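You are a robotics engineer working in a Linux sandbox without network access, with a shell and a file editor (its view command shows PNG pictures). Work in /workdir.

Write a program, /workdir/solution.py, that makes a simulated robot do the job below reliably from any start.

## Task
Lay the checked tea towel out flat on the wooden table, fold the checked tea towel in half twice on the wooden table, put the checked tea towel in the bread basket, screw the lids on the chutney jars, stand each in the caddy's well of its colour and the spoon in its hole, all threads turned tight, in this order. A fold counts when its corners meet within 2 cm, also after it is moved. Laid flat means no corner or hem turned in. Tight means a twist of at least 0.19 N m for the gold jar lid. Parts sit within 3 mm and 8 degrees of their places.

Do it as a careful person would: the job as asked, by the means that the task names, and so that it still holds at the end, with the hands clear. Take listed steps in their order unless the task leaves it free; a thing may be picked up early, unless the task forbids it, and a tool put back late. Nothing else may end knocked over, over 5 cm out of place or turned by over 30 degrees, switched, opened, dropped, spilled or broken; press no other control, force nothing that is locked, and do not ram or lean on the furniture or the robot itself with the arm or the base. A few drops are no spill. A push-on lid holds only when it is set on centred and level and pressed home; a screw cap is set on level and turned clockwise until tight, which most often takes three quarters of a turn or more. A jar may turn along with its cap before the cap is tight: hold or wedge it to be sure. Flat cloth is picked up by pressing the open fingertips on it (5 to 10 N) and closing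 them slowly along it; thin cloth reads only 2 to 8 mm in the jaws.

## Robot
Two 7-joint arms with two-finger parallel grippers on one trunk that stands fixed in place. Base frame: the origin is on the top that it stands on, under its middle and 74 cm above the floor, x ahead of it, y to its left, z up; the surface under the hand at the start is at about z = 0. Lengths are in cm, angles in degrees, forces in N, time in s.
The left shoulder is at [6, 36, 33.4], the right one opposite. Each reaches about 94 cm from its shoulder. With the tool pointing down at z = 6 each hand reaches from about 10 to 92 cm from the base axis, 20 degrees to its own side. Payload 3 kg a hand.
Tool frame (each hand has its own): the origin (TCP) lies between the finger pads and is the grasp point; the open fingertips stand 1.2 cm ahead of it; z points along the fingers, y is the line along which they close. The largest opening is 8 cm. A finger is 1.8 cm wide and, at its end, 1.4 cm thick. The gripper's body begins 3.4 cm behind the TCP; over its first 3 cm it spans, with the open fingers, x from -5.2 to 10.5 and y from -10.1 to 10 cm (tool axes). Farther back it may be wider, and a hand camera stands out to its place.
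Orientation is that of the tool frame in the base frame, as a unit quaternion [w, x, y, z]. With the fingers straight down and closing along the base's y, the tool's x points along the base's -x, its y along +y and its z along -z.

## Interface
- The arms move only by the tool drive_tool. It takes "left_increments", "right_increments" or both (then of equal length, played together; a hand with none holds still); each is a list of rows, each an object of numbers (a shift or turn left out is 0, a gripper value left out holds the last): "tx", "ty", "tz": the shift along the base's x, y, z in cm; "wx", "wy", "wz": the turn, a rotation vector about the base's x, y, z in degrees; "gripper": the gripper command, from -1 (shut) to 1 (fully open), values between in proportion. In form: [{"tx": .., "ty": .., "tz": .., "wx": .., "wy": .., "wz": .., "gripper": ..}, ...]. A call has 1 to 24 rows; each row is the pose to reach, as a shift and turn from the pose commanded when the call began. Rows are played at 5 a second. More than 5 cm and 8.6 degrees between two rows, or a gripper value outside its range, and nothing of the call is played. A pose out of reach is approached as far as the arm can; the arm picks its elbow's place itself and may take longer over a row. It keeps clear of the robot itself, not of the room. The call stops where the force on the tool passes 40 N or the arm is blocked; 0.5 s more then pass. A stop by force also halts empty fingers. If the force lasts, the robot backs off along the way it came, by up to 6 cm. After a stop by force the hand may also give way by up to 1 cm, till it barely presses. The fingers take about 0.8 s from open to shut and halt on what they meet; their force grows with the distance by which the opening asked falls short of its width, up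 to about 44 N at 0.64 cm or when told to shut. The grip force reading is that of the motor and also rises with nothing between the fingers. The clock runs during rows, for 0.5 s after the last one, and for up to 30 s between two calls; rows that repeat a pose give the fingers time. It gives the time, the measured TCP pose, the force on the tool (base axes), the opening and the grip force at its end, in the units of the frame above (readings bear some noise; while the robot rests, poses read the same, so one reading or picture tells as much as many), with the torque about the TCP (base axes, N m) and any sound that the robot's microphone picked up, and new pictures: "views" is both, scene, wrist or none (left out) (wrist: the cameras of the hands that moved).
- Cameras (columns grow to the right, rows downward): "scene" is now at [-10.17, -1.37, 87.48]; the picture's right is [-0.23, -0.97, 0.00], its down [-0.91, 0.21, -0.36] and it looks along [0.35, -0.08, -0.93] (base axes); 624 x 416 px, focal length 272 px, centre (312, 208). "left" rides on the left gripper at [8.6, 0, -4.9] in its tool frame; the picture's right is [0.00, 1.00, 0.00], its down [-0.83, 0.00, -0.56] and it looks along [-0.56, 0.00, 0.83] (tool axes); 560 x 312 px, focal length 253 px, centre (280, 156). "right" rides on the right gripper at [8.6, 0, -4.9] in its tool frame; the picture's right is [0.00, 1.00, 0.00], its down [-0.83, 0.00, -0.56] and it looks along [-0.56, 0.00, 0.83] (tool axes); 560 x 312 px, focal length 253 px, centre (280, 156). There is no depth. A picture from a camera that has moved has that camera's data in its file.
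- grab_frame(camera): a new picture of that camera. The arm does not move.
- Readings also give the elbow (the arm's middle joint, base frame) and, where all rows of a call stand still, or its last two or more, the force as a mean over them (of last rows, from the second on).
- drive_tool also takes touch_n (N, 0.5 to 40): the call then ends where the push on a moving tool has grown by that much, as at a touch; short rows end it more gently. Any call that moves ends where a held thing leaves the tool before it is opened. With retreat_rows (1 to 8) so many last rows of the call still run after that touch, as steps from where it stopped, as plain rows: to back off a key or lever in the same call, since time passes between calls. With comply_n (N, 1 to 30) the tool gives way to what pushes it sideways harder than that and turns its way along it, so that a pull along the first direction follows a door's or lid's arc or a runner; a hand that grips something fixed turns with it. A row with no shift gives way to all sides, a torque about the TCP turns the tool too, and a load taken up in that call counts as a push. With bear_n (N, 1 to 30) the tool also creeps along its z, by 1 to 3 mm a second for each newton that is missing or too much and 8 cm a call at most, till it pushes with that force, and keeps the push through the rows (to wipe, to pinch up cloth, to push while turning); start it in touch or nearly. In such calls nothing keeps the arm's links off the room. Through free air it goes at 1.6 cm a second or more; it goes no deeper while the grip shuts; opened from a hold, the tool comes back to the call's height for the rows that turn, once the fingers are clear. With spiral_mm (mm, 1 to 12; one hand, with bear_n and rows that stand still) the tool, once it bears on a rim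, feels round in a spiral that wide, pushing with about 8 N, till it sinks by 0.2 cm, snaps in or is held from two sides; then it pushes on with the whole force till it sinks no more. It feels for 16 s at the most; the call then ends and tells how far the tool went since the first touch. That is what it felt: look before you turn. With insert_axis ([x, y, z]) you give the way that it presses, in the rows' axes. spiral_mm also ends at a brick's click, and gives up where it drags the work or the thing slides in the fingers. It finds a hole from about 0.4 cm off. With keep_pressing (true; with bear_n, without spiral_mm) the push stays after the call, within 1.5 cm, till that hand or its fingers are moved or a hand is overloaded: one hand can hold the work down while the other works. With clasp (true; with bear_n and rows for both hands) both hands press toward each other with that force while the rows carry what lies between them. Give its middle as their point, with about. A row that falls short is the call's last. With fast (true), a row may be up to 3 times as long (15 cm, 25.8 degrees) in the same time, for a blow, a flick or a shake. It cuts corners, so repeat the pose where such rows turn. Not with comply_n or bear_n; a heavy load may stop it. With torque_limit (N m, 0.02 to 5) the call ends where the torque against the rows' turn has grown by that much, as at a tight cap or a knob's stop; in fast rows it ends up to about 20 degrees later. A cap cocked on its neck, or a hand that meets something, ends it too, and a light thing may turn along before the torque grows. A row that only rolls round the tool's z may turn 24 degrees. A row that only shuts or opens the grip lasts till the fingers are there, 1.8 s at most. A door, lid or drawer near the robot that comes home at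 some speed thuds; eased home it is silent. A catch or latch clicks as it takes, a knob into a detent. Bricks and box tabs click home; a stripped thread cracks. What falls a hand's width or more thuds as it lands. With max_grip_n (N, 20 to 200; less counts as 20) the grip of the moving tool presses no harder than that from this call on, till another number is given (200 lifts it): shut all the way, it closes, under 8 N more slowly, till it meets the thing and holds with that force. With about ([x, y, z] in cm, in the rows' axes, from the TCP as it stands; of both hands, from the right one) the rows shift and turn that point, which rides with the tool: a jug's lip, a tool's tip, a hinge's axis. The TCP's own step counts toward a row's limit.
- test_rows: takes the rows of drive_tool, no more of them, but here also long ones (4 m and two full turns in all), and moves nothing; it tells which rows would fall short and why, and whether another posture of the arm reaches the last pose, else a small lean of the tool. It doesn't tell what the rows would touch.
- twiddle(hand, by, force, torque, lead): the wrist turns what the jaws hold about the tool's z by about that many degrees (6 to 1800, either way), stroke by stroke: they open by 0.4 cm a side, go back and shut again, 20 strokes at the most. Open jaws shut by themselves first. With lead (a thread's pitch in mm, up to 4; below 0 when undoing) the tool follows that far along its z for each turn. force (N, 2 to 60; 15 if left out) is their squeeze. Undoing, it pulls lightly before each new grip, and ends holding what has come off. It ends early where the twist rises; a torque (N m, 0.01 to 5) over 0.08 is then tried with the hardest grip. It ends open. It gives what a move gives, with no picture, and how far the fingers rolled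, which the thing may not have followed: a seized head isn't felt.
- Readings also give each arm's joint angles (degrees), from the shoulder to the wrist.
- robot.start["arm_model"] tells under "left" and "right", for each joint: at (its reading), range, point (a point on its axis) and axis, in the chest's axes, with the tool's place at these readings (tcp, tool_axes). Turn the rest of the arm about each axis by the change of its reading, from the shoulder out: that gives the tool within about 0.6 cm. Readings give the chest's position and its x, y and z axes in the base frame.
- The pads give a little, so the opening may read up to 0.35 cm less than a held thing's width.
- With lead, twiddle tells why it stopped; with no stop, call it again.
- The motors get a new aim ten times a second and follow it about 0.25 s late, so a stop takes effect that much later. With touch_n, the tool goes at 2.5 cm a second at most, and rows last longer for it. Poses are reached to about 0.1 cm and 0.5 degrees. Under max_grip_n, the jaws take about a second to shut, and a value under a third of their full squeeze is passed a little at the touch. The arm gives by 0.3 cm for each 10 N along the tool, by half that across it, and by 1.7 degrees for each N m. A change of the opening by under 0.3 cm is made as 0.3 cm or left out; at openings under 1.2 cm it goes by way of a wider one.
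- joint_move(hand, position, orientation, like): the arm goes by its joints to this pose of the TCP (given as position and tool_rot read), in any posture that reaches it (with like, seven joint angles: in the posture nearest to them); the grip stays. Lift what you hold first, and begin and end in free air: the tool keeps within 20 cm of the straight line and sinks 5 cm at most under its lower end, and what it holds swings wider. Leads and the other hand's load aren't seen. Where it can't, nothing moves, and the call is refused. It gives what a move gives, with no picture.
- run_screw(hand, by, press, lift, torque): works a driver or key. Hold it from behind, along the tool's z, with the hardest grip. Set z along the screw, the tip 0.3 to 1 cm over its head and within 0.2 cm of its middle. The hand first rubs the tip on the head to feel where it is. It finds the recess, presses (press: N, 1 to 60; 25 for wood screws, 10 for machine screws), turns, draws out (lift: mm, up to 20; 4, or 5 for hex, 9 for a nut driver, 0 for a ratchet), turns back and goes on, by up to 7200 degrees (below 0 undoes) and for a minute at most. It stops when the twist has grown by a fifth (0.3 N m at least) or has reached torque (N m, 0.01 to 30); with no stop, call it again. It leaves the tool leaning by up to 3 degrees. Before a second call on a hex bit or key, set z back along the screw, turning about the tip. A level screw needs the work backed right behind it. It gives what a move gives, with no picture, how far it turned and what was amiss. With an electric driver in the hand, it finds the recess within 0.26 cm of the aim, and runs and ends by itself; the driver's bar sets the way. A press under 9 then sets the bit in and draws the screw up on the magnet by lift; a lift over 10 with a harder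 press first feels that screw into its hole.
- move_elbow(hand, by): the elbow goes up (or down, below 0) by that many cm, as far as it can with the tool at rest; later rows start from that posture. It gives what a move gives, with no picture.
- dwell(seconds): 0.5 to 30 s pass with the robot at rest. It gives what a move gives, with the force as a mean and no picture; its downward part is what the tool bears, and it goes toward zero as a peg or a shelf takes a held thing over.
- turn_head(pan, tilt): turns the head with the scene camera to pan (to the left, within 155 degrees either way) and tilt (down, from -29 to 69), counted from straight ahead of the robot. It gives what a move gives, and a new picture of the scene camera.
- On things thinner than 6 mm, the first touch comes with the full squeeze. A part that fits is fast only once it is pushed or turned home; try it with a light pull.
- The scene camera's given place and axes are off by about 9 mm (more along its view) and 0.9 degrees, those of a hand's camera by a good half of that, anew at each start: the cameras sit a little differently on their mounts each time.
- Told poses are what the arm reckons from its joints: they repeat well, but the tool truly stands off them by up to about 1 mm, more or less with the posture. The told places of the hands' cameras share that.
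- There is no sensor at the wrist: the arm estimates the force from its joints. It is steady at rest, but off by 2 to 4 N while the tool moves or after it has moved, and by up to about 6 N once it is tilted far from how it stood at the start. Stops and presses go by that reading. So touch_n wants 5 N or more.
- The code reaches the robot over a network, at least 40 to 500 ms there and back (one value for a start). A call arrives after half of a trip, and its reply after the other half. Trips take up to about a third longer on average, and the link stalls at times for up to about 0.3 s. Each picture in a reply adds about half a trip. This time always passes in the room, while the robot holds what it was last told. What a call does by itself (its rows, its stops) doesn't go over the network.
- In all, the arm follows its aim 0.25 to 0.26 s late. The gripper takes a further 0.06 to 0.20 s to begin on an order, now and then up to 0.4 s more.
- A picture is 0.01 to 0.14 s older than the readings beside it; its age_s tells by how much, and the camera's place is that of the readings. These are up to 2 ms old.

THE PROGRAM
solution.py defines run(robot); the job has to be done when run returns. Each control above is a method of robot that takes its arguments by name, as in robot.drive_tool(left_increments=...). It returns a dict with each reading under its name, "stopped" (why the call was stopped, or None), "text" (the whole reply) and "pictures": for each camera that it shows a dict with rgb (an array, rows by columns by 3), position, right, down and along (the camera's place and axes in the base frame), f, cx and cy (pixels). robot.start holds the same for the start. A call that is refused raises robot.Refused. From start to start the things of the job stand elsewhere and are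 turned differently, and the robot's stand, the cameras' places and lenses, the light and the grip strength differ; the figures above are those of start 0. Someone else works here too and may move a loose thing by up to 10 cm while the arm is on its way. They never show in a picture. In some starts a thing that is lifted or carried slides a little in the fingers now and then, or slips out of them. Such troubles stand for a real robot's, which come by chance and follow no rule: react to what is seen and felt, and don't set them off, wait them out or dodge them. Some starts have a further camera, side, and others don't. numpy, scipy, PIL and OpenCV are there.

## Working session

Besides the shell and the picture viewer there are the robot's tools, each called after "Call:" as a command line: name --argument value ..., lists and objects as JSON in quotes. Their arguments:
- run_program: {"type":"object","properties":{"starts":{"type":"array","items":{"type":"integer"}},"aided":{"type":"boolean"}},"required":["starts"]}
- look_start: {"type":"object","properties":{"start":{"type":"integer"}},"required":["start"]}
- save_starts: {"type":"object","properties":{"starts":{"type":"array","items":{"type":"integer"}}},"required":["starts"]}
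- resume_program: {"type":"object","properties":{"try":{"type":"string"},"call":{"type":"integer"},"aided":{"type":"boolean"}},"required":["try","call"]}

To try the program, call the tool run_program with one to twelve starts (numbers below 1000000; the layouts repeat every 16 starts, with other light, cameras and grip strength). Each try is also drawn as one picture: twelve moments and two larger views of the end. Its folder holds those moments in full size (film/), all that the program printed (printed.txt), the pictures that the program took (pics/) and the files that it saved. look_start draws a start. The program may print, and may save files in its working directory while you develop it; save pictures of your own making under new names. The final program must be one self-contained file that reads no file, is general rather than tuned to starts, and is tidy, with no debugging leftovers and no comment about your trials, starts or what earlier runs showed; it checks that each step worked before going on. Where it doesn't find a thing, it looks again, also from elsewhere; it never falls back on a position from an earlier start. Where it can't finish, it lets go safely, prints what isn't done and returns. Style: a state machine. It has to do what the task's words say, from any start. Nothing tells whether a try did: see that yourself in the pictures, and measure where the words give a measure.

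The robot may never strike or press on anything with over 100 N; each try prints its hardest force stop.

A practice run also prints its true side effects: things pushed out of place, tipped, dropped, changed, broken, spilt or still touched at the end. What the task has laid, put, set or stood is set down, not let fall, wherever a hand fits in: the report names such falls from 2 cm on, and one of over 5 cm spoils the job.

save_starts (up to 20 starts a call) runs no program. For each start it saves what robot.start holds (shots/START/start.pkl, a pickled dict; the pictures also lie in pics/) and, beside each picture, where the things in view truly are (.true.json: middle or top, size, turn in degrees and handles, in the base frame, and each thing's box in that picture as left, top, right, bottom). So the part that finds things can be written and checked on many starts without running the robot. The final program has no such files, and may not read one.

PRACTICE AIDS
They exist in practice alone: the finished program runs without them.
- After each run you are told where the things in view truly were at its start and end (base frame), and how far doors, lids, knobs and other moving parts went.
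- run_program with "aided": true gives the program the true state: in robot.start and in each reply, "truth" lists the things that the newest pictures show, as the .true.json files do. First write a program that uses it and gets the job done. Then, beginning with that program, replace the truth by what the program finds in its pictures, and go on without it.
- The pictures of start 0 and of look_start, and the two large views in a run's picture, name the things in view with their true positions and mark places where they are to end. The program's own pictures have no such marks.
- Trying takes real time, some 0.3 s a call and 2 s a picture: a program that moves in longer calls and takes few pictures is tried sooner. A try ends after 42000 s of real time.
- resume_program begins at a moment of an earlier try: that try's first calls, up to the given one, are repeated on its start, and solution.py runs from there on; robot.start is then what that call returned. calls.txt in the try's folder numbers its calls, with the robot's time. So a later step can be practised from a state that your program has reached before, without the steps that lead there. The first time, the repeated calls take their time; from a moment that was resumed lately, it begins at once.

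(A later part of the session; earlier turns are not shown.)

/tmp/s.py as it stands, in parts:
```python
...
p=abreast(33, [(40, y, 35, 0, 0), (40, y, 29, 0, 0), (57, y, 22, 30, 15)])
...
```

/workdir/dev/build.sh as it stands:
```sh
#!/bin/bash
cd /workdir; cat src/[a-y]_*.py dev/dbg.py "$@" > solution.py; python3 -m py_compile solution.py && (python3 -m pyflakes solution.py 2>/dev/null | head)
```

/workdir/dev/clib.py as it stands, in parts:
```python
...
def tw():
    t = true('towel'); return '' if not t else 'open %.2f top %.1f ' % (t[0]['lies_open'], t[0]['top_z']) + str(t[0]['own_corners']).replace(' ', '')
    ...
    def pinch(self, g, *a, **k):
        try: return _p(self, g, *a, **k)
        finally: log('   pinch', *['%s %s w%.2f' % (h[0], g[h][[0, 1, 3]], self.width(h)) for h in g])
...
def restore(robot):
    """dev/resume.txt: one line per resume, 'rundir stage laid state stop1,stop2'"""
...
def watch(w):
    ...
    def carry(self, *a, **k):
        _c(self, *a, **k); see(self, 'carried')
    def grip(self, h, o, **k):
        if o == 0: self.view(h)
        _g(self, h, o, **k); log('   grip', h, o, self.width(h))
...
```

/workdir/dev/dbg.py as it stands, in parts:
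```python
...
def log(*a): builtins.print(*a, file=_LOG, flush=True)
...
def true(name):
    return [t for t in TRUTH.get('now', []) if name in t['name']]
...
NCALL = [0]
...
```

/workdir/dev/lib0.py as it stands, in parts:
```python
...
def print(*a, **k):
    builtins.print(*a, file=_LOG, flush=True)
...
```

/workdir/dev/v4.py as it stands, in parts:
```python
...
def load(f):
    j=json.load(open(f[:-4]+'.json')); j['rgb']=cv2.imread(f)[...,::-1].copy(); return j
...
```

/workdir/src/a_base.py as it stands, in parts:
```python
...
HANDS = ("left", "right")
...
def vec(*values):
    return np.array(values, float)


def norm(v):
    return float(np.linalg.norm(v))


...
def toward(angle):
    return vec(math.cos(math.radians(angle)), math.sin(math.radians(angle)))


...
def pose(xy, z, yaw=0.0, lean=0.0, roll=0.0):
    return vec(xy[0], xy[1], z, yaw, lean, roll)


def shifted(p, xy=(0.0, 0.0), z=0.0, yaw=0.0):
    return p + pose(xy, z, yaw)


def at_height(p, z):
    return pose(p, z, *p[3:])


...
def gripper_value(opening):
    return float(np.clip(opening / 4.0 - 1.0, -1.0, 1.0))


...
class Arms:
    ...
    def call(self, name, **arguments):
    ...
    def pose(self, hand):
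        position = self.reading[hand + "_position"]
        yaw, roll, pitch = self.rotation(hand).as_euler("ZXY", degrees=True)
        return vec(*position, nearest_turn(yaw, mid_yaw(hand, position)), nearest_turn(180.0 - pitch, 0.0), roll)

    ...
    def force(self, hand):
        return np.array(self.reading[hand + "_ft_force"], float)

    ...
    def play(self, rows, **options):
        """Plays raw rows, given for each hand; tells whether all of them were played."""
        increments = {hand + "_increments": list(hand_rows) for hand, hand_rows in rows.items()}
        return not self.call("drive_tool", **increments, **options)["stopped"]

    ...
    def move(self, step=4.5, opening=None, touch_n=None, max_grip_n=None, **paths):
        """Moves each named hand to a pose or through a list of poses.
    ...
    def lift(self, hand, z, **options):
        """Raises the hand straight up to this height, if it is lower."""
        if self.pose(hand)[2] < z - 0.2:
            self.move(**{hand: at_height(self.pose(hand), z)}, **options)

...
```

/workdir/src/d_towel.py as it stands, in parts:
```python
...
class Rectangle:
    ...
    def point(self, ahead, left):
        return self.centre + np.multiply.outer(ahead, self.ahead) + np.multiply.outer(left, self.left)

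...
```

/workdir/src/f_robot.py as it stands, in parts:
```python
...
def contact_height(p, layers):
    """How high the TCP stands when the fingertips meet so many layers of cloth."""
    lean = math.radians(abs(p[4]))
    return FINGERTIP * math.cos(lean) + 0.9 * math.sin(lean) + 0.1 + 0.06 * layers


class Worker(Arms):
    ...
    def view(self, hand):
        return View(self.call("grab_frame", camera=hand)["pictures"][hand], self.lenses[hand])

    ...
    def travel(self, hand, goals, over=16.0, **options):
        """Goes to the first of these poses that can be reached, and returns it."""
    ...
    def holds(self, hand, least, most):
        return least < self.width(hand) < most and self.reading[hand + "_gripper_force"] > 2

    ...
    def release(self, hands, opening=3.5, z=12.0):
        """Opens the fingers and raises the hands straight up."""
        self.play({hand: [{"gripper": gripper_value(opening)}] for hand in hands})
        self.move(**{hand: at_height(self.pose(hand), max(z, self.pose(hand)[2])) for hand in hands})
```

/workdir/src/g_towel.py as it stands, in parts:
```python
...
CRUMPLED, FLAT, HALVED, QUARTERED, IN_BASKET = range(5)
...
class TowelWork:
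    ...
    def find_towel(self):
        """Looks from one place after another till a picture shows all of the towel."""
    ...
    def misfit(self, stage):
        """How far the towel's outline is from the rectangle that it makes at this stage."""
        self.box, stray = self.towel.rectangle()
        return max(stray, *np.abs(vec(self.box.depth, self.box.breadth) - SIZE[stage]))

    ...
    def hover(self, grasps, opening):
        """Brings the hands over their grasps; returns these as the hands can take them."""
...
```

```bash
cd /workdir && cat src/b_view.py src/d_towel.py
```

```text
# ---------------------------------------------------------------- pictures

CAMERA_MOUNT = vec(8.6, 0.0, -4.9)


def view_pose(xy, height, yaw, lean=-30.0):
    """The hand's pose that puts its camera at this height straight over xy."""
    p = pose(xy, height, yaw, lean)
    p[:3] -= rotation(p).apply(CAMERA_MOUNT)
    return p


class Lens:
    """What has been learnt about one camera: how it sits on its mount, and how it sees the table's colour."""

    def __init__(self):
        self.mount = np.zeros(6)
        self.wood = None


class View:
    """One picture with the place and axes of its camera."""

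    def __init__(self, picture, lens):
        self.lens = lens
        self.rgb = np.asarray(picture["rgb"], np.float32)
        self.f, self.centre = picture["f"], vec(picture["cx"], picture["cy"]) - 0.5
        self.told_position = np.array(picture["position"], float)
        self.told_axes = Rotation.from_matrix(np.array([picture["right"], picture["down"], picture["along"]]).T)
        if lens.wood is None:
            lens.wood = np.median(log_chroma(self.rgb).reshape(-1, 2), axis=0)

    @property
    def position(self):
        return self.told_position + self.told_axes.apply(self.lens.mount[:3])

    @property
    def axes(self):
        return (self.told_axes * Rotation.from_rotvec(self.lens.mount[3:], degrees=True)).as_matrix()

    def project(self, points):
        local = (points - self.position) @ self.axes
        return self.centre + self.f * local[..., :2] / np.maximum(local[..., 2:], 1e-3)

    def ground(self, pixels, z):
        """Where the rays of these pixels meet the level z."""
        slopes = (np.asarray(pixels, float) - self.centre) / self.f
        rays = np.concatenate([slopes, np.ones_like(slopes[..., :1])], axis=-1) @ self.axes.T
        return self.position[:2] + rays[..., :2] * (z - self.position[2]) / rays[..., 2:]

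    def sample(self, xy, z):
        """The colours at a grid of places; NaN outside the picture."""
        pixels = self.project(with_height(xy, z)).astype(np.float32)
        return cv2.remap(self.rgb, np.clip(pixels, -9, 9999), None, cv2.INTER_LINEAR, borderValue=(np.nan,) * 3)

    def tint(self, rgb):
        """Redness and yellowness of colours, counted from the table's."""
        chroma = log_chroma(rgb) - self.lens.wood
        return chroma[..., 0], chroma[..., 1]


def with_height(xy, z):
    xy = np.asarray(xy, float)
    return np.concatenate([xy, np.broadcast_to(np.asarray(z, float), xy.shape[:-1])[..., None]], axis=-1)


def log_chroma(rgb):
    logs = np.log(rgb + 6.0)
    return logs[..., :2] - logs[..., 1:]


class Grid:
    """A map of part of the table; rows run along y and columns along x."""

    def __init__(self, low, high, cell):
        self.low, self.cell = np.array(low, float), cell
        self.xy = np.stack(np.meshgrid(*(np.arange(a, b, cell) for a, b in zip(low, high))), axis=-1)

    def disc(self, radius):
        n = round(radius / self.cell)
        return (np.hypot(*np.mgrid[-n:n + 1, -n:n + 1]) <= radius / self.cell).astype(np.uint8)

    def mean_over(self, image, radius):
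        disc = self.disc(radius).astype(np.float32)
        return cv2.filter2D(image.astype(np.float32), -1, disc / disc.sum(), borderType=cv2.BORDER_CONSTANT)

    def mean_where(self, image, valid, spread):
        """The mean of the valid cells round each cell; far from them, the mean of them all."""
        total, weight = (cv2.GaussianBlur(np.float32(part), (0, 0), spread / self.cell) for part in (image * valid, valid))
        return (total + 1e-3 * total.sum() / max(weight.sum(), 1e-6)) / (weight + 1e-3)

    def at(self, image, xy):
        """The image's values at these places; zero off the map."""
        cells = (np.asarray(xy, float) - self.low) / self.cell
        return ndimage.map_coordinates(image.astype(np.float32), [cells[..., 1], cells[..., 0]], order=1)


# ---------------------------------------------------------------- finding the towel

LENGTH, WIDTH, CHECK = 39.6, 31.5, 1.98
FINGER_ROW = 228  # a hand camera sees its own fingers below this row


class Corner:
    """A point of the towel's outline, the heading from it into the cloth, and how like a true corner it looks."""

    def __init__(self, xy, inward, likeness):
        self.xy, self.inward, self.likeness = xy, inward, likeness


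class Rectangle:
    """A rectangle on the table; `ahead` is the direction of its sides that lies nearest to x."""

    def __init__(self, centre, yaw, depth, breadth):
        self.centre, self.yaw, self.depth, self.breadth = centre, yaw, depth, breadth
        self.ahead, self.left = toward(yaw), toward(yaw + 90)

    def point(self, ahead, left):
        return self.centre + np.multiply.outer(ahead, self.ahead) + np.multiply.outer(left, self.left)

    def corners(self):
        return self.point(self.depth / 2 * vec(-1, -1, 1, 1), self.breadth / 2 * vec(-1, 1, 1, -1))


def checks(along, across):
    """The redness of the weave at these distances from the outer edges of a red check."""
    first, second = (np.clip(0.5 + 1.5 * np.sin(np.pi * d / CHECK), 0, 1) for d in (along, across))
    return 0.25 * (first + second) + 0.5 * first * second


def correlation(a, b):
    a, b = (x - x.mean(axis=-1, keepdims=True) for x in (a, b))
    return (a * b).sum(axis=-1) / np.sqrt((a * a).sum(axis=-1) * (b * b).sum(axis=-1) + 1e-9)


class Towel:
    """The towel as one picture shows it, mapped onto the level z. Its red checks tell it from other things."""

    def __init__(self, view, near, reach=32.0, z=0.15, last_row=FINGER_ROW):
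        grid = self.grid = Grid(near - reach, near + reach, 0.14)
        colours = view.sample(grid.xy, z)
        seen = np.isfinite(colours[..., 0]) & (view.project(with_height(grid.xy, z))[..., 1] < last_row)
        red, yellow = (np.where(seen, tint, 0).astype(np.float32)
                       for tint in view.tint(cv2.GaussianBlur(np.nan_to_num(colours), (0, 0), 1.0)))
        self.redness = red
        spots = cv2.morphologyEx(((red > 0.12) & (red - yellow > 0.3)).astype(np.uint8), cv2.MORPH_OPEN, grid.disc(0.3))
        labels, count = ndimage.label(cv2.dilate(spots, grid.disc(2.2)))
        numbers = [ndimage.label(spots * (labels == label))[1] for label in range(1, count + 1)]
        self.found = max(numbers, default=0) >= 3
        if not self.found:
            return
        mask = self.cloth_around(spots * (labels == 1 + np.argmax(numbers)), red, yellow, seen)
        contour = max(cv2.findContours(mask, cv2.RETR_EXTERNAL, cv2.CHAIN_APPROX_NONE)[0], key=cv2.contourArea)
        self.mask = cv2.drawContours(np.zeros_like(mask), [contour], 0, 1, cv2.FILLED)
        self.soft_mask = cv2.GaussianBlur(self.mask.astype(np.float32), (0, 0), 1.0)
        self.outline = grid.low + grid.cell * contour[:, 0]
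        self.centre = grid.xy[self.mask > 0].mean(axis=0)
        self.area = self.mask.sum() * grid.cell ** 2
        self.in_sight = cv2.erode(seen.astype(np.uint8), grid.disc(0.7), borderValue=0)
        self.whole = bool(self.in_sight[contour[:, 0, 1], contour[:, 0, 0]].all())

    def cloth_around(self, spots, red, yellow, seen):
        """Cloth is less yellow than the wood next to it, even where that shines."""
        grid = self.grid
        distance = ndimage.distance_transform_edt(spots == 0) * grid.cell
        core = cv2.morphologyEx(spots, cv2.MORPH_CLOSE, grid.disc(2.4)) > 0
        shade = yellow - 0.6 * np.maximum(red - yellow - 0.15, 0)
        cloth = grid.mean_where(shade, core & (cv2.dilate(spots, grid.disc(0.3)) == 0), 2.0)
        shade = np.minimum(shade - cloth, 0.3)
        wood = grid.mean_over(cv2.dilate(grid.mean_over(shade * seen, 0.4), grid.disc(1.5)), 0.8)
        for _ in range(3):
            mask = seen & (((shade < wood / 2) & (distance < 3.4)) | (core & (shade < 0.09)))
            mask = cv2.morphologyEx(mask.astype(np.uint8), cv2.MORPH_OPEN, grid.disc(0.15))
            bare = seen & (ndimage.binary_fill_holes(cv2.dilate(mask, grid.disc(0.3))) == 0) & (shade > 0.02)
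            wood = grid.mean_where(shade, bare, 0.6)
        return mask

    def corners(self, least=0.72):
        """The true corners that lie flat and free, the clearest first."""
        cover = self.grid.at(self.grid.mean_over(self.mask, 2.0), self.outline)
        peaks = (cover == ndimage.minimum_filter1d(cover, 31, mode="wrap")) & (cover > 0.15) & (cover < 0.4)
        peaks &= self.grid.at(self.in_sight, self.outline) > 0.9
        fitted = sorted((self.fit_corner(xy) for xy in self.outline[peaks]), key=lambda corner: -corner.likeness)
        return [corner for i, corner in enumerate(fitted)
                if corner.likeness > least and all(norm(corner.xy - other.xy) > 2 for other in fitted[:i])]

    def inward_at(self, xy, radius):
        close = (self.mask > 0) & (np.linalg.norm(self.grid.xy - xy, axis=2) < radius)
        return heading(self.grid.xy[close].mean(axis=0) - xy)

    def fit_corner(self, guess):
        """Fits two square edges to the outline here and compares the cloth between them with the weave."""
        steps = np.arange(0.3, 4.6, 0.3)
        rim = np.concatenate([np.c_[steps, 0 * steps + gap] for gap in (0.2, 0.45, -0.2, -0.45)])
        rim, side = np.r_[rim, rim[:, ::-1]], np.tile(np.sign(rim[:, 1]), 2)
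        shifts, inward = np.arange(-0.75, 0.76, 0.15), self.inward_at(guess, 3.5)
        places = guess + np.array(list(itertools.product(shifts, shifts)))
        best = (-1.0,)
        for angle in inward + np.arange(-12, 12.1, 2):
            edges = np.array([toward(angle - 45), toward(angle + 45)])
            fits = (2 * self.grid.at(self.soft_mask, places[:, None] + rim @ edges) - 1) @ side / len(side)
            best = max(best, (fits.max(), angle, places[fits.argmax()], edges), key=lambda trial: trial[0])
        fit, angle, xy, edges = best
        patch = np.array(list(itertools.product(steps, steps)))
        weaves = np.array([checks(*(patch + CHECK * vec(*phase)).T) for phase in itertools.product((0, 1), (0, 1))])
        return Corner(xy, angle, min(fit, correlation(weaves, self.grid.at(self.redness, xy + patch @ edges)).max()))

    def tip(self, direction):
        """The end of the towel in this direction: a true corner if one lies there, else its farthest point."""
        reach = self.outline @ direction
        corners = [corner for corner in self.corners(0.6) if corner.xy @ direction > reach.max() - 2.5]
        xy = self.outline[reach.argmax()]
        return corners[0] if corners else Corner(xy, self.inward_at(xy, 7.0), 0.0)

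    def near_side(self):
        """The right and left ends of the longest straight stretch of the outline that faces the robot."""
        hull = cv2.convexHull(self.outline.astype(np.float32))
        points = cv2.approxPolyDP(hull, 0.9, True)[:, 0].astype(float)
        sides = [sorted(ends, key=lambda xy: xy[1]) for ends in zip(points, np.roll(points, 1, axis=0))]
        return max(sides, key=lambda ends: (ends[1][1] - ends[0][1]) * (ends[0][0] + ends[1][0] < 2 * self.centre[0]))

    def rectangle(self):
        """The rectangle along the outline's four sides, and how far the outline strays from it."""
        centre, _, angle = cv2.minAreaRect(self.outline.astype(np.float32))
        centre, yaw = np.array(centre), nearest_turn(angle, 0.0, 90.0)
        for _ in range(3):
            local = (self.outline - centre) @ np.array([toward(yaw), toward(yaw + 90)]).T
            sides = np.c_[local, -local]
            nearest = (sides - sides.max(axis=0)).argmax(axis=1)
            offsets = np.array([np.median(sides[nearest == i, i]) for i in range(4)])
            across, gaps = (sides[np.arange(len(sides)), (nearest + k) % 4] for k in (1, 0))
            gaps = gaps - offsets[nearest]
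            centre = centre + (offsets[:2] - offsets[2:]) / 2 @ np.array([toward(yaw), toward(yaw + 90)])
            yaw -= math.degrees(np.clip(gaps, -0.5, 0.5) @ across / (across @ across))
        box = Rectangle(centre, yaw, *(offsets[:2] + offsets[2:] + self.grid.cell))
        missing = max(np.linalg.norm(self.outline - corner, axis=1).min() for corner in box.corners())
        return box, max(np.abs(gaps).max(), missing - 0.3)

    def evenness(self, box):
        """How well the worst patch of the rectangle shows one regular weave that runs along its sides."""
        steps = np.arange(-2.8, 2.9, 0.4)
        patch = np.array(list(itertools.product(steps, steps)))
        phases = np.arange(0, 2 * CHECK, CHECK / 6)
        weaves = np.array([checks(*(patch + phase).T) for phase in itertools.product(phases, phases)])
        spans = [np.linspace(3.4 - size / 2, size / 2 - 3.4, round(size / 3.5)) for size in (box.depth, box.breadth)]
        return min(correlation(weaves, self.grid.at(self.redness, box.point(*(patch + middle).T))).max()
                   for middle in itertools.product(*spans))
```

```bash
cd /workdir && python -c "
from PIL import Image
ids=[219,224,227,230,237,249]
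ims=[Image.open(f'runs/064_start4/pics/{i}_left.png') for i in ids]
w,h=ims[0].size
M=Image.new('RGB',(w*3,h*2))
for k,im in enumerate(ims): M.paste(im,((k%3)*w,(k//3)*h))
M.save('/tmp/m.png')
"; ls runs/064_start4 runs/064_start4/pics | head -80
```

```text
runs/064_start4:
calls.txt
film
film.png
log.txt
pics
printed.txt
solution.py

runs/064_start4/pics:
201_left.json
201_left.png
204_left.json
204_left.png
216_scene.json
216_scene.png
219_left.json
219_left.png
223_scene.json
223_scene.png
224_left.json
224_left.png
226_scene.json
226_scene.png
227_left.json
227_left.png
229_scene.json
229_scene.png
230_left.json
230_left.png
237_left.json
237_left.png
246_scene.json
246_scene.png
248_scene.json
248_scene.png
249_left.json
249_left.png
251_scene.json
251_scene.png
252_left.json
252_left.png
254_scene.json
254_scene.png
259_left.json
259_left.png
```

View /tmp/m.png

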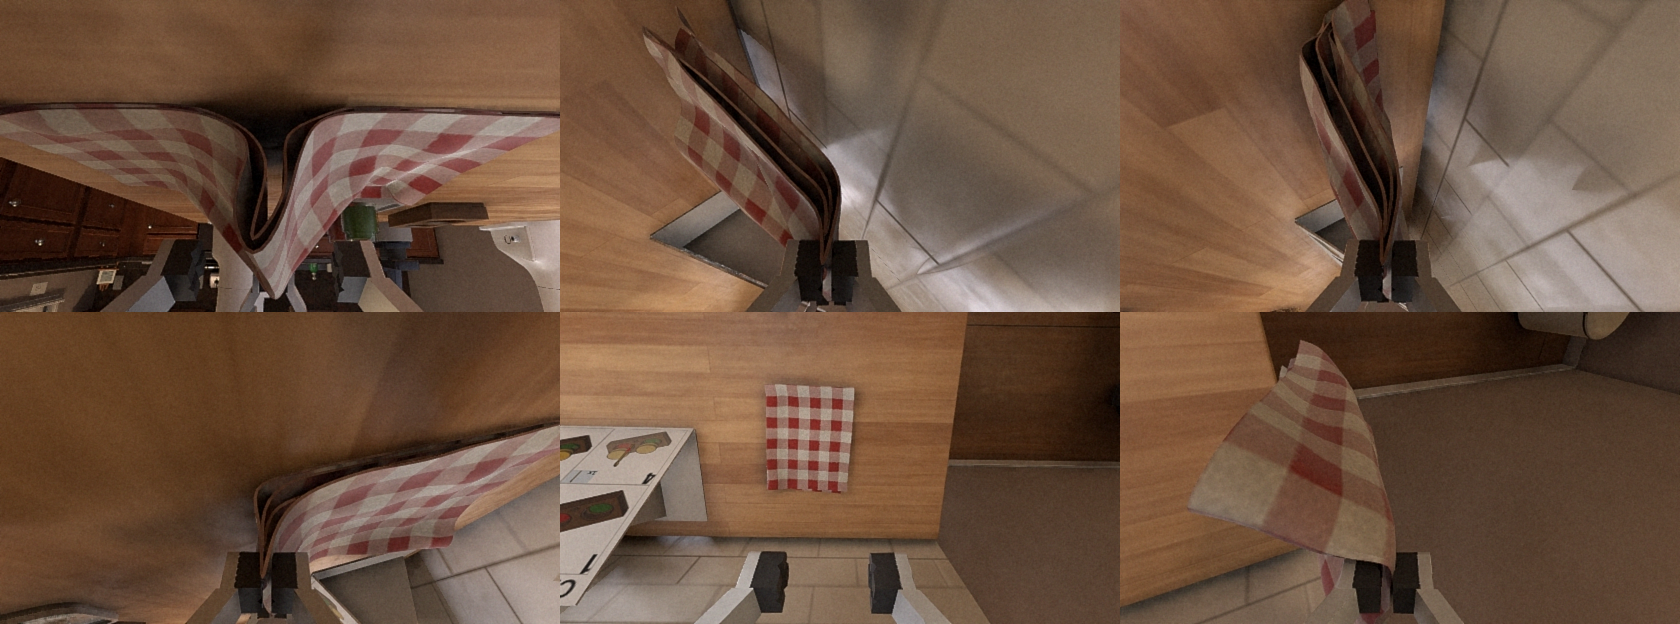

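```bash
cd /workdir && cat runs/064_start4/log.txt | cut -c1-260; cat dev/dbg.py; grep -n "towel" -i runs/064_start4/printed.txt | head
```

```text
variant 0
['063_start4', '2', '1', '165', '0']
MOUNTS [[0.4051057909837855, -0.1356700261959608, -1.293822041453321, 0.27071985943750765, 0.016478309981079797, -0.343498350874115], [0.12671441975295467, -0.2870832619914256, -1.5544706648786697, 0.6783359658767277, -0.06494858726652937, -0.317823726051474]]
WOOD [[0.3285040855407715, 0.3364720344543457], [0.32197141647338867, 0.32423973083496094]]
POSTS [[30.877534377748457, 17.053020346975494, 5.0, 2.7], [23.065098963518675, 18.156700826435266, 5.0, 2.7], [30.877534377748457, 17.053020346975494, 2.7, 5.7], [23.065098963518675, 18.156700826435266, 2.7, 5.7]]
   look l True [51.13 29.32] 16.0x39.7 y0.1 s0.94 e0.84 (42.9,49.0|0.88) (58.5,9.1|0.88) (58.9,49.3|0.87) 
         open 0.50 top 2.3 [[58.6,9.8,0.1],[58.8,9.4,0.4],[58.6,49.0,0.3],[58.7,49.2,0.1]]
   pinch r [44.93 29.31  0.12] w0.36
   carried open 0.37 top 9.8 [[56.8,14.4,0.1],[56.8,14.0,0.4],[56.7,44.6,0.3],[56.9,44.8,0.1]]
   grip left 0 0.39
   carried open 0.08 top 24.6 [[73.0,29.6,4.2],[73.2,31.7,5.3],[70.3,30.9,4.5],[70.3,30.5,4.0]]
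   carried open 0.11 top 17.6 [[71.0,30.0,0.2],[70.3,31.8,0.1],[68.8,30.9,0.2],[70.6,30.4,0.1]]
   carried open 0.24 top 4.5 [[67.8,30.0,0.5],[67.3,31.3,0.7],[65.9,31.2,0.2],[67.6,30.6,0.1]]
   look l True [57.21 23.67] 20.3x16.3 y-3.3 s0.39 e0.90 (47.4,32.4|0.89) (46.8,16.0|0.88) (67.7,31.1|0.82) (67.1,15.0|0.77) 
         open 0.26 top 2.8 [[67.9,30.0,0.5],[67.3,31.3,0.7],[65.9,31.2,0.2],[67.6,30.6,0.1]]
call 199
   pinch l [ 48.48  24.17 -93.26] w0.53
   carried open 0.05 top 25.1 [[59.0,29.9,4.7],[59.4,30.9,5.4],[57.0,30.9,5.3],[57.2,30.6,4.6]]
   carried open 0.09 top 24.1 [[49.7,55.5,3.7],[48.8,54.9,4.4],[50.5,53.0,3.6],[50.3,53.9,3.1]]
   carried open 0.12 top 11.0 [[48.3,54.6,-7.7],[47.0,54.6,-6.7],[49.5,50.8,-7.7],[48.5,51.9,-8.1]]
   carried open 0.25 top 3.8 [[48.3,41.3,0.6],[46.9,40.4,0.4],[50.7,40.9,0.1],[50.8,41.4,0.3]]
   look l True [55.04 31.2 ] 16.1x20.5 y-1.2 s0.79 e0.88 (63.0,20.8|0.89) (46.8,21.5|0.84) (63.2,41.2|0.78) (46.7,41.1|0.64) 
         open 0.26 top 2.1 [[48.3,41.3,0.6],[46.9,40.4,0.4],[50.7,41.0,0.1],[50.8,41.4,0.3]]
end call 220


# ---- dev only
import builtins, time, json, pickle
_LOG = open('log.txt', 'a')
def log(*a): builtins.print(*a, file=_LOG, flush=True)
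np.set_printoptions(precision=2, suppress=True, linewidth=200)
TRUTH = {}
_T0 = time.time()
_call = Arms.call
def _traced(self, name, **kw):
    out = _call(self, name, **kw)
    if out.get('truth'): TRUTH['now'] = out['truth']; TRUTH.setdefault('all', []).append((out.get('time_s'), out['truth']))
    if out.get('stopped') and 'as was asked' not in out['stopped']: log('  STOP', out['time_s'], out['stopped'][:140])
    return out
Arms.call = _traced
def true(name):
    return [t for t in TRUTH.get('now', []) if name in t['name']]
def st(a, h, tag):
    L = a.reading; log(tag, 't', L['time_s'], a.pose(h), 'F', L[h + '_ft_force'], 'Tz', L[h + '_torque'][2], 'w', L[h + '_width'], 'g', L[h + '_gripper_force'], 'j', [round(x) for x in L[h + '_joint angles']])
def variant():
    f = '/workdir/dev/variant.txt'; k = int(open(f).read()); open(f, 'w').write(str(k + 1)); log('variant', k); return k
NCALL = [0]
def _count(robot_call):
    def f(self, *a, **k):
        NCALL[0] += 1; return robot_call(self, *a, **k)
    return f
Arms.call = _count(Arms.call); Arms.reaches = _count(Arms.reaches)
```

```bash
cd /workdir
python - <<'E'
import json,glob
for s in range(16):
    seen={}
    for f in glob.glob(f'shots/{s}/pics/*.true.json'):
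        d=json.load(open(f)); d=d if isinstance(d,list) else d.get('things',d)
        for t in d: seen[t['name']]=t
    if s==0:
        for k,t in seen.items(): print(k,{a:b for a,b in t.items() if a not in('name','box')})
    print(s,[(k[:14],[round(x) for x in t.get('middle',t.get('top',[0,0]))[:2]]) for k,t in seen.items() if any(w in k for w in('spoon','green','basket'))])
E
```

```text
checked tea towel {'centre': [22.6, -24.2, 1.8], 'corners': [[16.7, -30.6, 1.6], [27.2, -39.4, 1.0], [36.9, -20.6, 0.1], [18.7, -11.8, 0.1]], 'top_z': 6.3, 'own_corners': [[19.6, -16.6, 0.1], [14.1, -22.2, 2.0], [29.0, -35.4, 0.3], [36.9, -20.6, 0.1]], 'lies_open': 0.31}
wooden table {'top': [36.9, -26.2, 0.0], 'size': [153.4, 82.0], 'yaw': -90.0}
wooden caddy {'centre': [22.1, 2.3, 1.2], 'size': [8.0, 15.6, 2.4], 'yaw': -101.0, 'tilt': 0, 'foot_top_z': [0.0, 2.4]}
cilantro chutney jar {'centre': [30.8, 18.6, 3.0], 'size': [5.2, 5.2, 5.2], 'yaw': -85.0, 'tilt': 0, 'foot_top_z': [0.4, 5.6]}
tomato chutney jar {'centre': [23.0, 18.0, 3.0], 'size': [5.2, 5.2, 5.2], 'yaw': -85.0, 'tilt': 0, 'foot_top_z': [0.4, 5.6]}
chutney spoon {'centre': [19.4, 14.4, 6.3], 'size': [2.1, 0.8, 11.9], 'yaw': -85.0, 'tilt': 0, 'foot_top_z': [0.4, 12.3]}
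gold jar lid {'centre': [7.4, 16.6, 1.1], 'size': [5.4, 5.4, 1.4], 'yaw': -85.0, 'tilt': 0, 'foot_top_z': [0.4, 1.8]}
bread basket {'centre': [20.7, -56.4, 2.0], 'size': [23.0, 28.0, 4.0], 'yaw': -77.0, 'tilt': 0, 'foot_top_z': [0.0, 4.0]}
leaflet {'centre': [64.6, -24.0, 13.3], 'size': [42.0, 19.3, 26.5], 'yaw': -90.0, 'tilt': 0, 'foot_top_z': [0.0, 26.5]}
0 [('chutney spoon', [0, 0]), ('bread basket', [0, 0])]
1 [('chutney spoon', [0, 0]), ('bread basket', [0, 0])]
2 [('bread basket', [0, 0]), ('chutney spoon', [0, 0])]
3 [('chutney spoon', [0, 0]), ('bread basket', [0, 0])]
4 [('bread basket', [0, 0]), ('chutney spoon', [0, 0])]
5 [('chutney spoon', [0, 0]), ('bread basket', [0, 0])]
6 [('bread basket', [0, 0]), ('chutney spoon', [0, 0])]
7 [('bread basket', [0, 0]), ('chutney spoon', [0, 0])]
8 [('bread basket', [0, 0]), ('chutney spoon', [0, 0])]
9 [('chutney spoon', [0, 0]), ('bread basket', [0, 0])]
10 [('chutney spoon', [0, 0]), ('bread basket', [0, 0])]
11 [('chutney spoon', [0, 0]), ('bread basket', [0, 0])]
12 [('chutney spoon', [0, 0]), ('bread basket', [0, 0])]
13 [('bread basket', [0, 0]), ('chutney spoon', [0, 0])]
14 [('chutney spoon', [0, 0]), ('bread basket', [0, 0])]
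15 [('chutney spoon', [0, 0]), ('bread basket', [0, 0])]
```

```bash
cd /workdir && cat > dev/flib.py <<'E'
def spreadc():
    t = true('towel')
    if not t: return ''
    c = np.array(t[0]['own_corners']); return 'SPREAD %.2f' % np.linalg.norm(c[:, None] - c, axis=2).max()
def see(w, tag):
    w.call('grab_frame', camera='scene'); log('  ', tag, tw(), spreadc())
def grab(T, lift=9, zs=(7.5, 5.8, 4.2), span=12.0, lean=36):
    worker, box = T.worker, T.box
    first = box.point(1.8 - box.depth / 2, 0); second = first + span * box.ahead
    worker.move(left=[pose((55, 44), 32, -90), pose((55, 44), 22, box.yaw - 180, lean)], opening=5.5)
    grasp = T.hover({"right": pose(first, 0, box.yaw)}, 5.5)["right"]
    worker.pinch({"right": grasp}, 5.5, layers=2)
    worker.move(right=pose(first, lift, box.yaw, 12), step=1.5, opening=0)
    worker.move(left=pose(second + 0.5 * box.ahead, 14, box.yaw - 180, lean))
    for z in zs:
        worker.move(left=pose(second, z, box.yaw - 180, lean), step=2.0, opening=5.5)
        worker.grip("left", 0)
        if worker.holds("left", 0.33, 2.5): break
        worker.grip("left", 5.5)
    return first, second
def pair(stations, span=12):
    return {hand: [pose(vec(x, y) + side * (span - 0.15) / 2 * toward(turn), z, turn - 90 - 90 * side, lean, side * tilt)
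                   for x, y, z, turn, tilt in stations] for hand, side, lean in (("left", 1, 24), ("right", -1, 14))}
E
cat > dev/r4.py <<'E'
def run(robot):
    w, J, T, spec = restore(robot); watch(w); v = int(spec[0])
    T.find_towel()
    if v < 2:
        T.misfit(HALVED); box = T.box
        first, second = grab(T); middle, y = (first + second) / 2, 24.0
        w.carry(**pair([(*middle, 10, box.yaw, 0), (middle[0], y, 24, box.yaw, 0), (52, y, 24, 90, 0), (73, y, 22, 90, 50)]), step=2.5); log('call', NCALL[0])
        P = [[(69, 19.6, 50), (61, 18.3, 45), (55, 15, 35), (49.5, 9.5, 20), (46, 5, 10), (43, 3.6, 0)],
             [(69, 19.6, 50), (61, 18.3, 45), (55, 15, 45), (50, 10, 45), (46.5, 6.3, 45)]][v]
        for x, z, t in P: w.carry(**pair([(x, y, z, 90, t)]), step=2.0)
        w.release(HANDS, 3.5); T.find_towel(); see(w, 'end')
    elif v == 2:
        T.misfit(QUARTERED); box = T.box
        press = pose(box.point(0, 0), 0, box.yaw - 90, 0); press[2] = contact_height(press, 4) - 0.25
        w.travel('left', at_height(press, 4), opening=8.0); w.move(left=press, step=0.3); log(w.force('left'))
        for d in ((-1, 0), (0, -1), (0, 1)):
            w.play({'left': [dict(tx=d[0] * .7 * i, ty=d[1] * .7 * i) for i in range(1, 9)]}); log(w.force('left')); see(w, d)
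        w.lift('left', 10); T.find_towel()
    else:
        T.misfit(QUARTERED); box = T.box
        at = box.point(box.depth / 2 - (4.4 - 2.75), box.breadth / 2 - 4.5)
        g = T.hover({'left': pose(at, 0, box.yaw - 90)}, 5.5)
        w.pinch(g, 5.5, layers=4, sweep=-box.ahead); p = w.pose('left'); w.view('left'); see(w, 'pinched')
        w.carry(left=[at_height(p, 5), shifted(at_height(p, 15), -4 * box.ahead), shifted(at_height(p, 25), -16 * box.ahead)], step=2.5); w.view('left')
        y = p[1]; P = lambda x, z, t: pose((x, y), z, -90, 0, t)
        w.carry(left=[P(44, 22, 0), P(46, 18, 0), P(54, 14, 0), P(64, 5, 0), P(68, 2.3, 0)], step=2.0); w.view('left')
        w.play({'left': [{"tx": k / 2, "gripper": gripper_value(k)} for k in (0, 1.25, 2.5, 3.5, 3.5)]}); see(w, 'opened')
        w.release(['left'], 3.5); T.find_towel(); see(w, 'end')
    log('end call', NCALL[0])
E
printf '063_start4 2 1 165 0\n063_start4 2 1 165 1\n064_start4 3 1 199 2\n064_start4 3 1 199 3\n' > dev/resume.txt; echo 0 > dev/variant.txt; dev/build.sh dev/clib.py dev/flib.py dev/r4.py; cat dev/lg.sh
```

```text
#!/bin/bash
cd /workdir/runs; for d in "$@"; do for s in ${d}*; do echo "== $s"; cut -c1-190 $s/log.txt | grep -v '^MOUNTS\|^WOOD\|^POSTS\|^variant'; done; done
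```

Call:
resume_program --try "063_start4" --call 165 --aided true

```text
start 4: the program ran to its end; ended at 401 s after 39 calls; force stops 0; side effects: none; picture: runs/066_start4/film.png
truly, at the start (base frame, cm): checked tea towel middle [22.6, -24.2, 1.8], its own corners [[19.6, -16.6, 0.1], [14.1, -22.2, 2.0], [29.0, -35.4, 0.3], [36.9, -20.6, 0.1]], 31% lying open; wooden table top [36.9, -26.2, 0.0], turned -90.0 degrees; bread basket top [20.5, -56.4, 0.5], turned -84.0 degrees; wooden caddy middle [23.6, 2.9, 1.2], turned -89.0 degrees; cilantro chutney jar middle [30.8, 17.1, 3.0], turned -97.0 degrees; tomato chutney jar middle [23.0, 18.1, 3.0], turned -97.0 degrees; chutney spoon middle [18.8, 15.4, 6.3], turned -97.0 degrees; gold jar lid middle [15.3, 19.1, 1.1], turned -97.0 degrees; gold jar lid middle [7.6, 20.1, 1.1], turned -97.0 degrees; leaflet middle [64.7, -18.5, 13.3], turned -90.0 degrees; bread basket middle [20.5, -56.4, 2.0], turned -84.0 degrees
truly, at the end (base frame, cm): checked tea towel middle [50.7, 24.3, 0.4], its own corners [[61.1, 30.5, 0.6], [60.2, 31.9, 0.8], [59.4, 31.7, 0.3], [61.0, 31.0, 0.1]], 26% lying open; wooden table top [36.9, -26.2, 0.0], turned -90.0 degrees; wooden caddy middle [23.6, 2.9, 1.2], turned -89.0 degrees; cilantro chutney jar middle [30.1, 17.1, 3.0], turned -97.0 degrees; tomato chutney jar middle [23.0, 18.1, 3.0], turned -97.0 degrees; chutney spoon middle [18.8, 15.4, 6.3], turned -97.0 degrees; gold jar lid middle [15.3, 19.1, 1.1], turned -97.0 degrees; gold jar lid middle [7.6, 20.1, 1.1], turned -97.0 degrees; bread basket middle [20.5, -56.4, 2.0], turned -84.0 degrees
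```

Call:
resume_program --try "063_start4" --call 165 --aided true

```text
start 4: the program ran to its end; ended at 410 s after 41 calls; force stops 0; side effects: none; picture: runs/067_start4/film.png
truly, at the start (base frame, cm): checked tea towel middle [22.6, -24.2, 1.8], its own corners [[19.6, -16.6, 0.1], [14.1, -22.2, 2.0], [29.0, -35.4, 0.3], [36.9, -20.6, 0.1]], 31% lying open; wooden table top [36.9, -26.2, 0.0], turned -90.0 degrees; bread basket top [20.5, -56.4, 0.5], turned -84.0 degrees; wooden caddy middle [23.6, 2.9, 1.2], turned -89.0 degrees; cilantro chutney jar middle [30.8, 17.1, 3.0], turned -97.0 degrees; tomato chutney jar middle [23.0, 18.1, 3.0], turned -97.0 degrees; chutney spoon middle [18.8, 15.4, 6.3], turned -97.0 degrees; gold jar lid middle [15.3, 19.1, 1.1], turned -97.0 degrees; gold jar lid middle [7.6, 20.1, 1.1], turned -97.0 degrees; leaflet middle [64.7, -18.5, 13.3], turned -90.0 degrees; bread basket middle [20.5, -56.4, 2.0], turned -84.0 degrees
truly, at the end (base frame, cm): checked tea towel middle [54.0, 24.8, 0.4], its own corners [[63.9, 32.0, 0.5], [63.3, 32.7, 1.0], [62.3, 32.4, 0.2], [63.4, 32.2, 0.1]], 27% lying open; wooden table top [36.9, -26.2, 0.0], turned -90.0 degrees; wooden caddy middle [23.6, 2.9, 1.2], turned -89.0 degrees; cilantro chutney jar middle [30.1, 17.1, 3.0], turned -97.0 degrees; tomato chutney jar middle [23.0, 18.1, 3.0], turned -97.0 degrees; chutney spoon middle [18.3, 15.4, 6.3], turned -96.0 degrees; gold jar lid middle [15.3, 19.1, 1.1], turned -97.0 degrees; gold jar lid middle [7.6, 20.1, 1.1], turned -97.0 degrees; bread basket middle [20.5, -56.4, 2.0], turned -84.0 degrees
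```

Call:
resume_program --try "064_start4" --call 199 --aided true

```text
start 4: the program ran to its end; ended at 422 s after 16 calls; force stops 0; side effects: none; picture: runs/068_start4/film.png
truly, at the start (base frame, cm): checked tea towel middle [22.6, -24.2, 1.8], its own corners [[19.6, -16.6, 0.1], [14.1, -22.2, 2.0], [29.0, -35.4, 0.3], [36.9, -20.6, 0.1]], 31% lying open; wooden table top [36.9, -26.2, 0.0], turned -90.0 degrees; bread basket top [20.5, -56.4, 0.5], turned -84.0 degrees; wooden caddy middle [23.6, 2.9, 1.2], turned -89.0 degrees; cilantro chutney jar middle [30.8, 17.1, 3.0], turned -97.0 degrees; tomato chutney jar middle [23.0, 18.1, 3.0], turned -97.0 degrees; chutney spoon middle [18.8, 15.4, 6.3], turned -97.0 degrees; gold jar lid middle [15.3, 19.1, 1.1], turned -97.0 degrees; gold jar lid middle [7.6, 20.1, 1.1], turned -97.0 degrees; leaflet middle [64.7, -18.5, 13.3], turned -90.0 degrees; bread basket middle [20.5, -56.4, 2.0], turned -84.0 degrees
truly, at the end (base frame, cm): checked tea towel middle [51.7, 23.8, 0.4], its own corners [[62.3, 29.8, 0.5], [61.7, 31.1, 0.7], [60.4, 31.0, 0.3], [62.0, 30.3, 0.1]], 26% lying open; wooden table top [36.9, -26.2, 0.0], turned -90.0 degrees; wooden caddy middle [23.6, 2.9, 1.2], turned -89.0 degrees; cilantro chutney jar middle [30.1, 17.1, 3.0], turned -97.0 degrees; tomato chutney jar middle [23.0, 18.1, 3.0], turned -97.0 degrees; chutney spoon middle [18.8, 15.4, 6.3], turned -97.0 degrees; gold jar lid middle [15.3, 19.1, 1.1], turned -97.0 degrees; gold jar lid middle [7.6, 20.1, 1.1], turned -97.0 degrees; bread basket middle [20.5, -56.4, 2.0], turned -84.0 degrees
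```

Call:
resume_program --try "064_start4" --call 199 --aided true

```text
start 4: the program ran to its end; ended at 435 s after 25 calls; force stops 0; side effects: none; picture: runs/069_start4/film.png
truly, at the start (base frame, cm): checked tea towel middle [22.6, -24.2, 1.8], its own corners [[19.6, -16.6, 0.1], [14.1, -22.2, 2.0], [29.0, -35.4, 0.3], [36.9, -20.6, 0.1]], 31% lying open; wooden table top [36.9, -26.2, 0.0], turned -90.0 degrees; bread basket top [20.5, -56.4, 0.5], turned -84.0 degrees; wooden caddy middle [23.6, 2.9, 1.2], turned -89.0 degrees; cilantro chutney jar middle [30.8, 17.1, 3.0], turned -97.0 degrees; tomato chutney jar middle [23.0, 18.1, 3.0], turned -97.0 degrees; chutney spoon middle [18.8, 15.4, 6.3], turned -97.0 degrees; gold jar lid middle [15.3, 19.1, 1.1], turned -97.0 degrees; gold jar lid middle [7.6, 20.1, 1.1], turned -97.0 degrees; leaflet middle [64.7, -18.5, 13.3], turned -90.0 degrees; bread basket middle [20.5, -56.4, 2.0], turned -84.0 degrees
truly, at the end (base frame, cm): checked tea towel middle [59.5, 24.2, 0.5], its own corners [[71.6, 29.7, 0.1], [71.0, 31.1, 0.4], [66.5, 31.4, 0.2], [68.1, 30.5, 0.1]], 26% lying open; wooden table top [36.9, -26.2, 0.0], turned -90.0 degrees; bread basket top [20.5, -56.4, 0.5], turned -84.0 degrees; wooden caddy middle [23.6, 2.9, 1.2], turned -89.0 degrees; cilantro chutney jar middle [30.1, 17.1, 3.0], turned -97.0 degrees; tomato chutney jar middle [23.0, 18.1, 3.0], turned -97.0 degrees; chutney spoon middle [18.8, 15.4, 6.3], turned -97.0 degrees; gold jar lid middle [15.3, 19.1, 1.1], turned -97.0 degrees; gold jar lid middle [7.6, 20.1, 1.1], turned -97.0 degrees; bread basket middle [20.5, -56.4, 2.0], turned -84.0 degrees
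```

```bash
cd /workdir && for n in 066 067 068 069; do dev/lg.sh $n; done
```

```text
== 066_start4
['063_start4', '2', '1', '165', '0']
   look l True [51.11 29.32] 16.0x39.7 y0.1 s0.95 e0.84 (58.6,9.2|0.90) (42.9,49.0|0.89) (58.9,49.2|0.87) 
         open 0.50 top 2.3 [[58.6,9.8,0.1],[58.8,9.4,0.4],[58.6,49.0,0.3],[58.7,49.2,0.1]]
   pinch r [44.92 29.31  0.13] w0.35
   grip left 0 0.36
   carried open 0.07 top 22.6 [[76.0,30.2,2.6],[76.3,31.9,3.7],[73.6,31.1,2.5],[73.9,31.0,2.1]] SPREAD 3.06
call 184
   carried open 0.08 top 20.2 [[72.8,30.1,0.2],[73.1,31.7,1.4],[70.1,30.9,0.1],[70.3,30.9,0.1]] SPREAD 3.37
   carried open 0.09 top 18.9 [[66.8,30.5,0.1],[65.7,32.0,0.4],[64.9,31.5,0.1],[66.6,31.0,0.1]] SPREAD 2.15
   carried open 0.14 top 15.6 [[65.2,30.8,0.5],[64.0,32.3,0.5],[63.3,31.7,0.3],[64.9,31.3,0.1]] SPREAD 2.11
   carried open 0.20 top 10.2 [[64.8,30.5,0.6],[63.8,31.9,0.8],[63.0,31.6,0.3],[64.6,31.0,0.1]] SPREAD 2.13
   carried open 0.23 top 5.6 [[64.1,30.3,0.6],[63.2,31.7,0.8],[62.5,31.5,0.3],[64.0,30.8,0.1]] SPREAD 2.02
   carried open 0.23 top 4.2 [[61.1,30.5,0.6],[60.1,31.9,0.8],[59.4,31.7,0.3],[61.0,31.0,0.1]] SPREAD 2.10
   look l True [50.36 23.93] 20.8x16.2 y-1.9 s0.58 e0.81 (40.0,32.1|0.88) (39.7,16.2|0.85) (60.8,31.9|0.64) 
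         open 0.26 top 3.5 [[61.1,30.5,0.6],[60.2,31.9,0.8],[59.4,31.7,0.3],[61.0,31.0,0.1]]
   end open 0.26 top 3.5 [[61.1,30.5,0.6],[60.2,31.9,0.8],[59.4,31.7,0.3],[61.0,31.0,0.1]] SPREAD 2.10
end call 204
== 067_start4
['063_start4', '2', '1', '165', '1']
   look l True [51.11 29.32] 16.0x39.7 y0.1 s0.95 e0.84 (42.9,49.0|0.89) (58.6,9.2|0.89) (58.9,49.2|0.87) 
         open 0.50 top 2.3 [[58.6,9.8,0.1],[58.8,9.4,0.4],[58.6,49.0,0.3],[58.7,49.2,0.1]]
   pinch r [44.92 29.31  0.13] w0.67
   grip left 0 0.18
   grip left 5.5 5.5
   grip left 0 0.43
   carried open 0.08 top 22.5 [[77.8,31.5,3.7],[78.0,33.1,4.9],[75.6,32.8,3.7],[75.8,33.0,3.5]] SPREAD 2.70
call 188
   carried open 0.08 top 20.1 [[73.6,31.5,1.3],[74.0,33.0,2.5],[71.8,32.7,1.3],[71.9,32.9,1.1]] SPREAD 2.53
   carried open 0.09 top 18.8 [[67.0,31.9,0.5],[67.4,32.8,1.2],[64.7,32.4,0.1],[66.1,32.3,0.1]] SPREAD 2.94
   carried open 0.14 top 15.5 [[65.1,32.0,0.4],[64.8,32.8,0.4],[63.4,32.4,0.3],[64.7,32.2,0.1]] SPREAD 1.75
   carried open 0.20 top 10.5 [[64.7,32.0,0.4],[64.2,32.7,0.9],[63.0,32.4,0.2],[64.2,32.2,0.1]] SPREAD 1.76
   carried open 0.23 top 6.8 [[63.9,32.0,0.5],[63.3,32.7,1.0],[62.3,32.4,0.2],[63.4,32.2,0.1]] SPREAD 1.68
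   look l True [53.87 24.28] 20.5x16.2 y2.0 s0.66 e0.77 (43.3,32.1|0.90) (44.0,15.5|0.82) (63.7,32.8|0.77) 
         open 0.27 top 3.1 [[63.9,32.0,0.5],[63.3,32.7,1.0],[62.3,32.4,0.2],[63.4,32.2,0.1]]
   end open 0.27 top 3.1 [[63.9,32.0,0.5],[63.3,32.7,1.0],[62.3,32.4,0.2],[63.4,32.2,0.1]] SPREAD 1.68
end call 206
== 068_start4
['064_start4', '3', '1', '199', '2']
   look l True [57.24 23.69] 20.3x16.3 y-3.4 s0.55 e0.90 (47.4,32.4|0.90) (46.8,16.1|0.88) (67.6,31.4|0.83) (67.1,15.0|0.77) 
         open 0.26 top 2.8 [[67.9,30.0,0.5],[67.3,31.3,0.7],[65.9,31.2,0.2],[67.6,30.6,0.1]]
[-0.2  2.   9.1]
[2.9 1.1 3.8]
   (-1, 0) open 0.26 top 2.9 [[62.5,29.9,0.5],[61.9,31.2,0.7],[60.6,31.0,0.3],[62.2,30.4,0.1]] SPREAD 2.20
[0.4 4.5 5.8]
   (0, -1) open 0.26 top 2.9 [[62.3,24.4,0.5],[61.8,25.7,0.8],[60.4,25.6,0.3],[62.0,25.0,0.1]] SPREAD 2.26
[ 1.4 -2.5  6.5]
   (0, 1) open 0.26 top 2.8 [[62.4,29.7,0.5],[61.8,31.1,0.7],[60.4,30.9,0.2],[62.1,30.3,0.1]] SPREAD 2.35
   look l True [51.51 23.49] 20.5x16.3 y-3.3 s0.44 e0.90 (41.1,15.7|0.89) (41.6,32.2|0.87) (62.0,31.1|0.81) (61.3,14.8|0.80) 
         open 0.26 top 2.8 [[62.3,29.8,0.5],[61.7,31.1,0.7],[60.4,31.0,0.3],[62.0,30.3,0.1]]
end call 215
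== 069_start4
['064_start4', '3', '1', '199', '3']
   look l True [57.19 23.69] 20.3x16.3 y-3.3 s0.42 e0.91 (47.4,32.4|0.90) (46.8,16.0|0.88) (67.1,15.1|0.86) (67.6,31.4|0.85) 
         open 0.26 top 2.8 [[67.9,30.0,0.5],[67.3,31.3,0.7],[65.9,31.2,0.2],[67.6,30.6,0.1]]
   pinch l [ 65.9   26.85 -93.26] w0.80
   pinched open 0.25 top 4.0 [[65.0,29.4,1.6],[65.5,30.6,3.8],[65.7,31.3,0.6],[67.4,30.5,0.5]] SPREAD 3.81
   carried open 0.25 top 26.0 [[48.5,30.8,23.3],[49.3,31.7,25.6],[65.8,31.2,0.5],[67.4,30.3,0.5]] SPREAD 30.98
   carried open 0.25 top 3.1 [[69.0,29.8,0.5],[69.6,30.8,3.1],[66.3,31.4,0.2],[68.0,30.5,0.1]] SPREAD 4.43
   opened open 0.26 top 2.8 [[71.6,29.7,0.1],[71.0,31.1,0.4],[66.5,31.4,0.2],[68.1,30.5,0.1]] SPREAD 5.38
   look l True [60.01 23.63] 21.4x16.2 y-2.9 s3.60 e0.58 (49.6,32.2|0.89) (71.2,30.8|0.87) (49.1,15.8|0.87) 
         open 0.26 top 2.8 [[71.6,29.7,0.1],[71.0,31.1,0.4],[66.5,31.4,0.2],[68.1,30.5,0.1]]
   end open 0.26 top 2.8 [[71.6,29.7,0.1],[71.0,31.1,0.4],[66.5,31.4,0.2],[68.1,30.5,0.1]] SPREAD 5.38
end call 224
```

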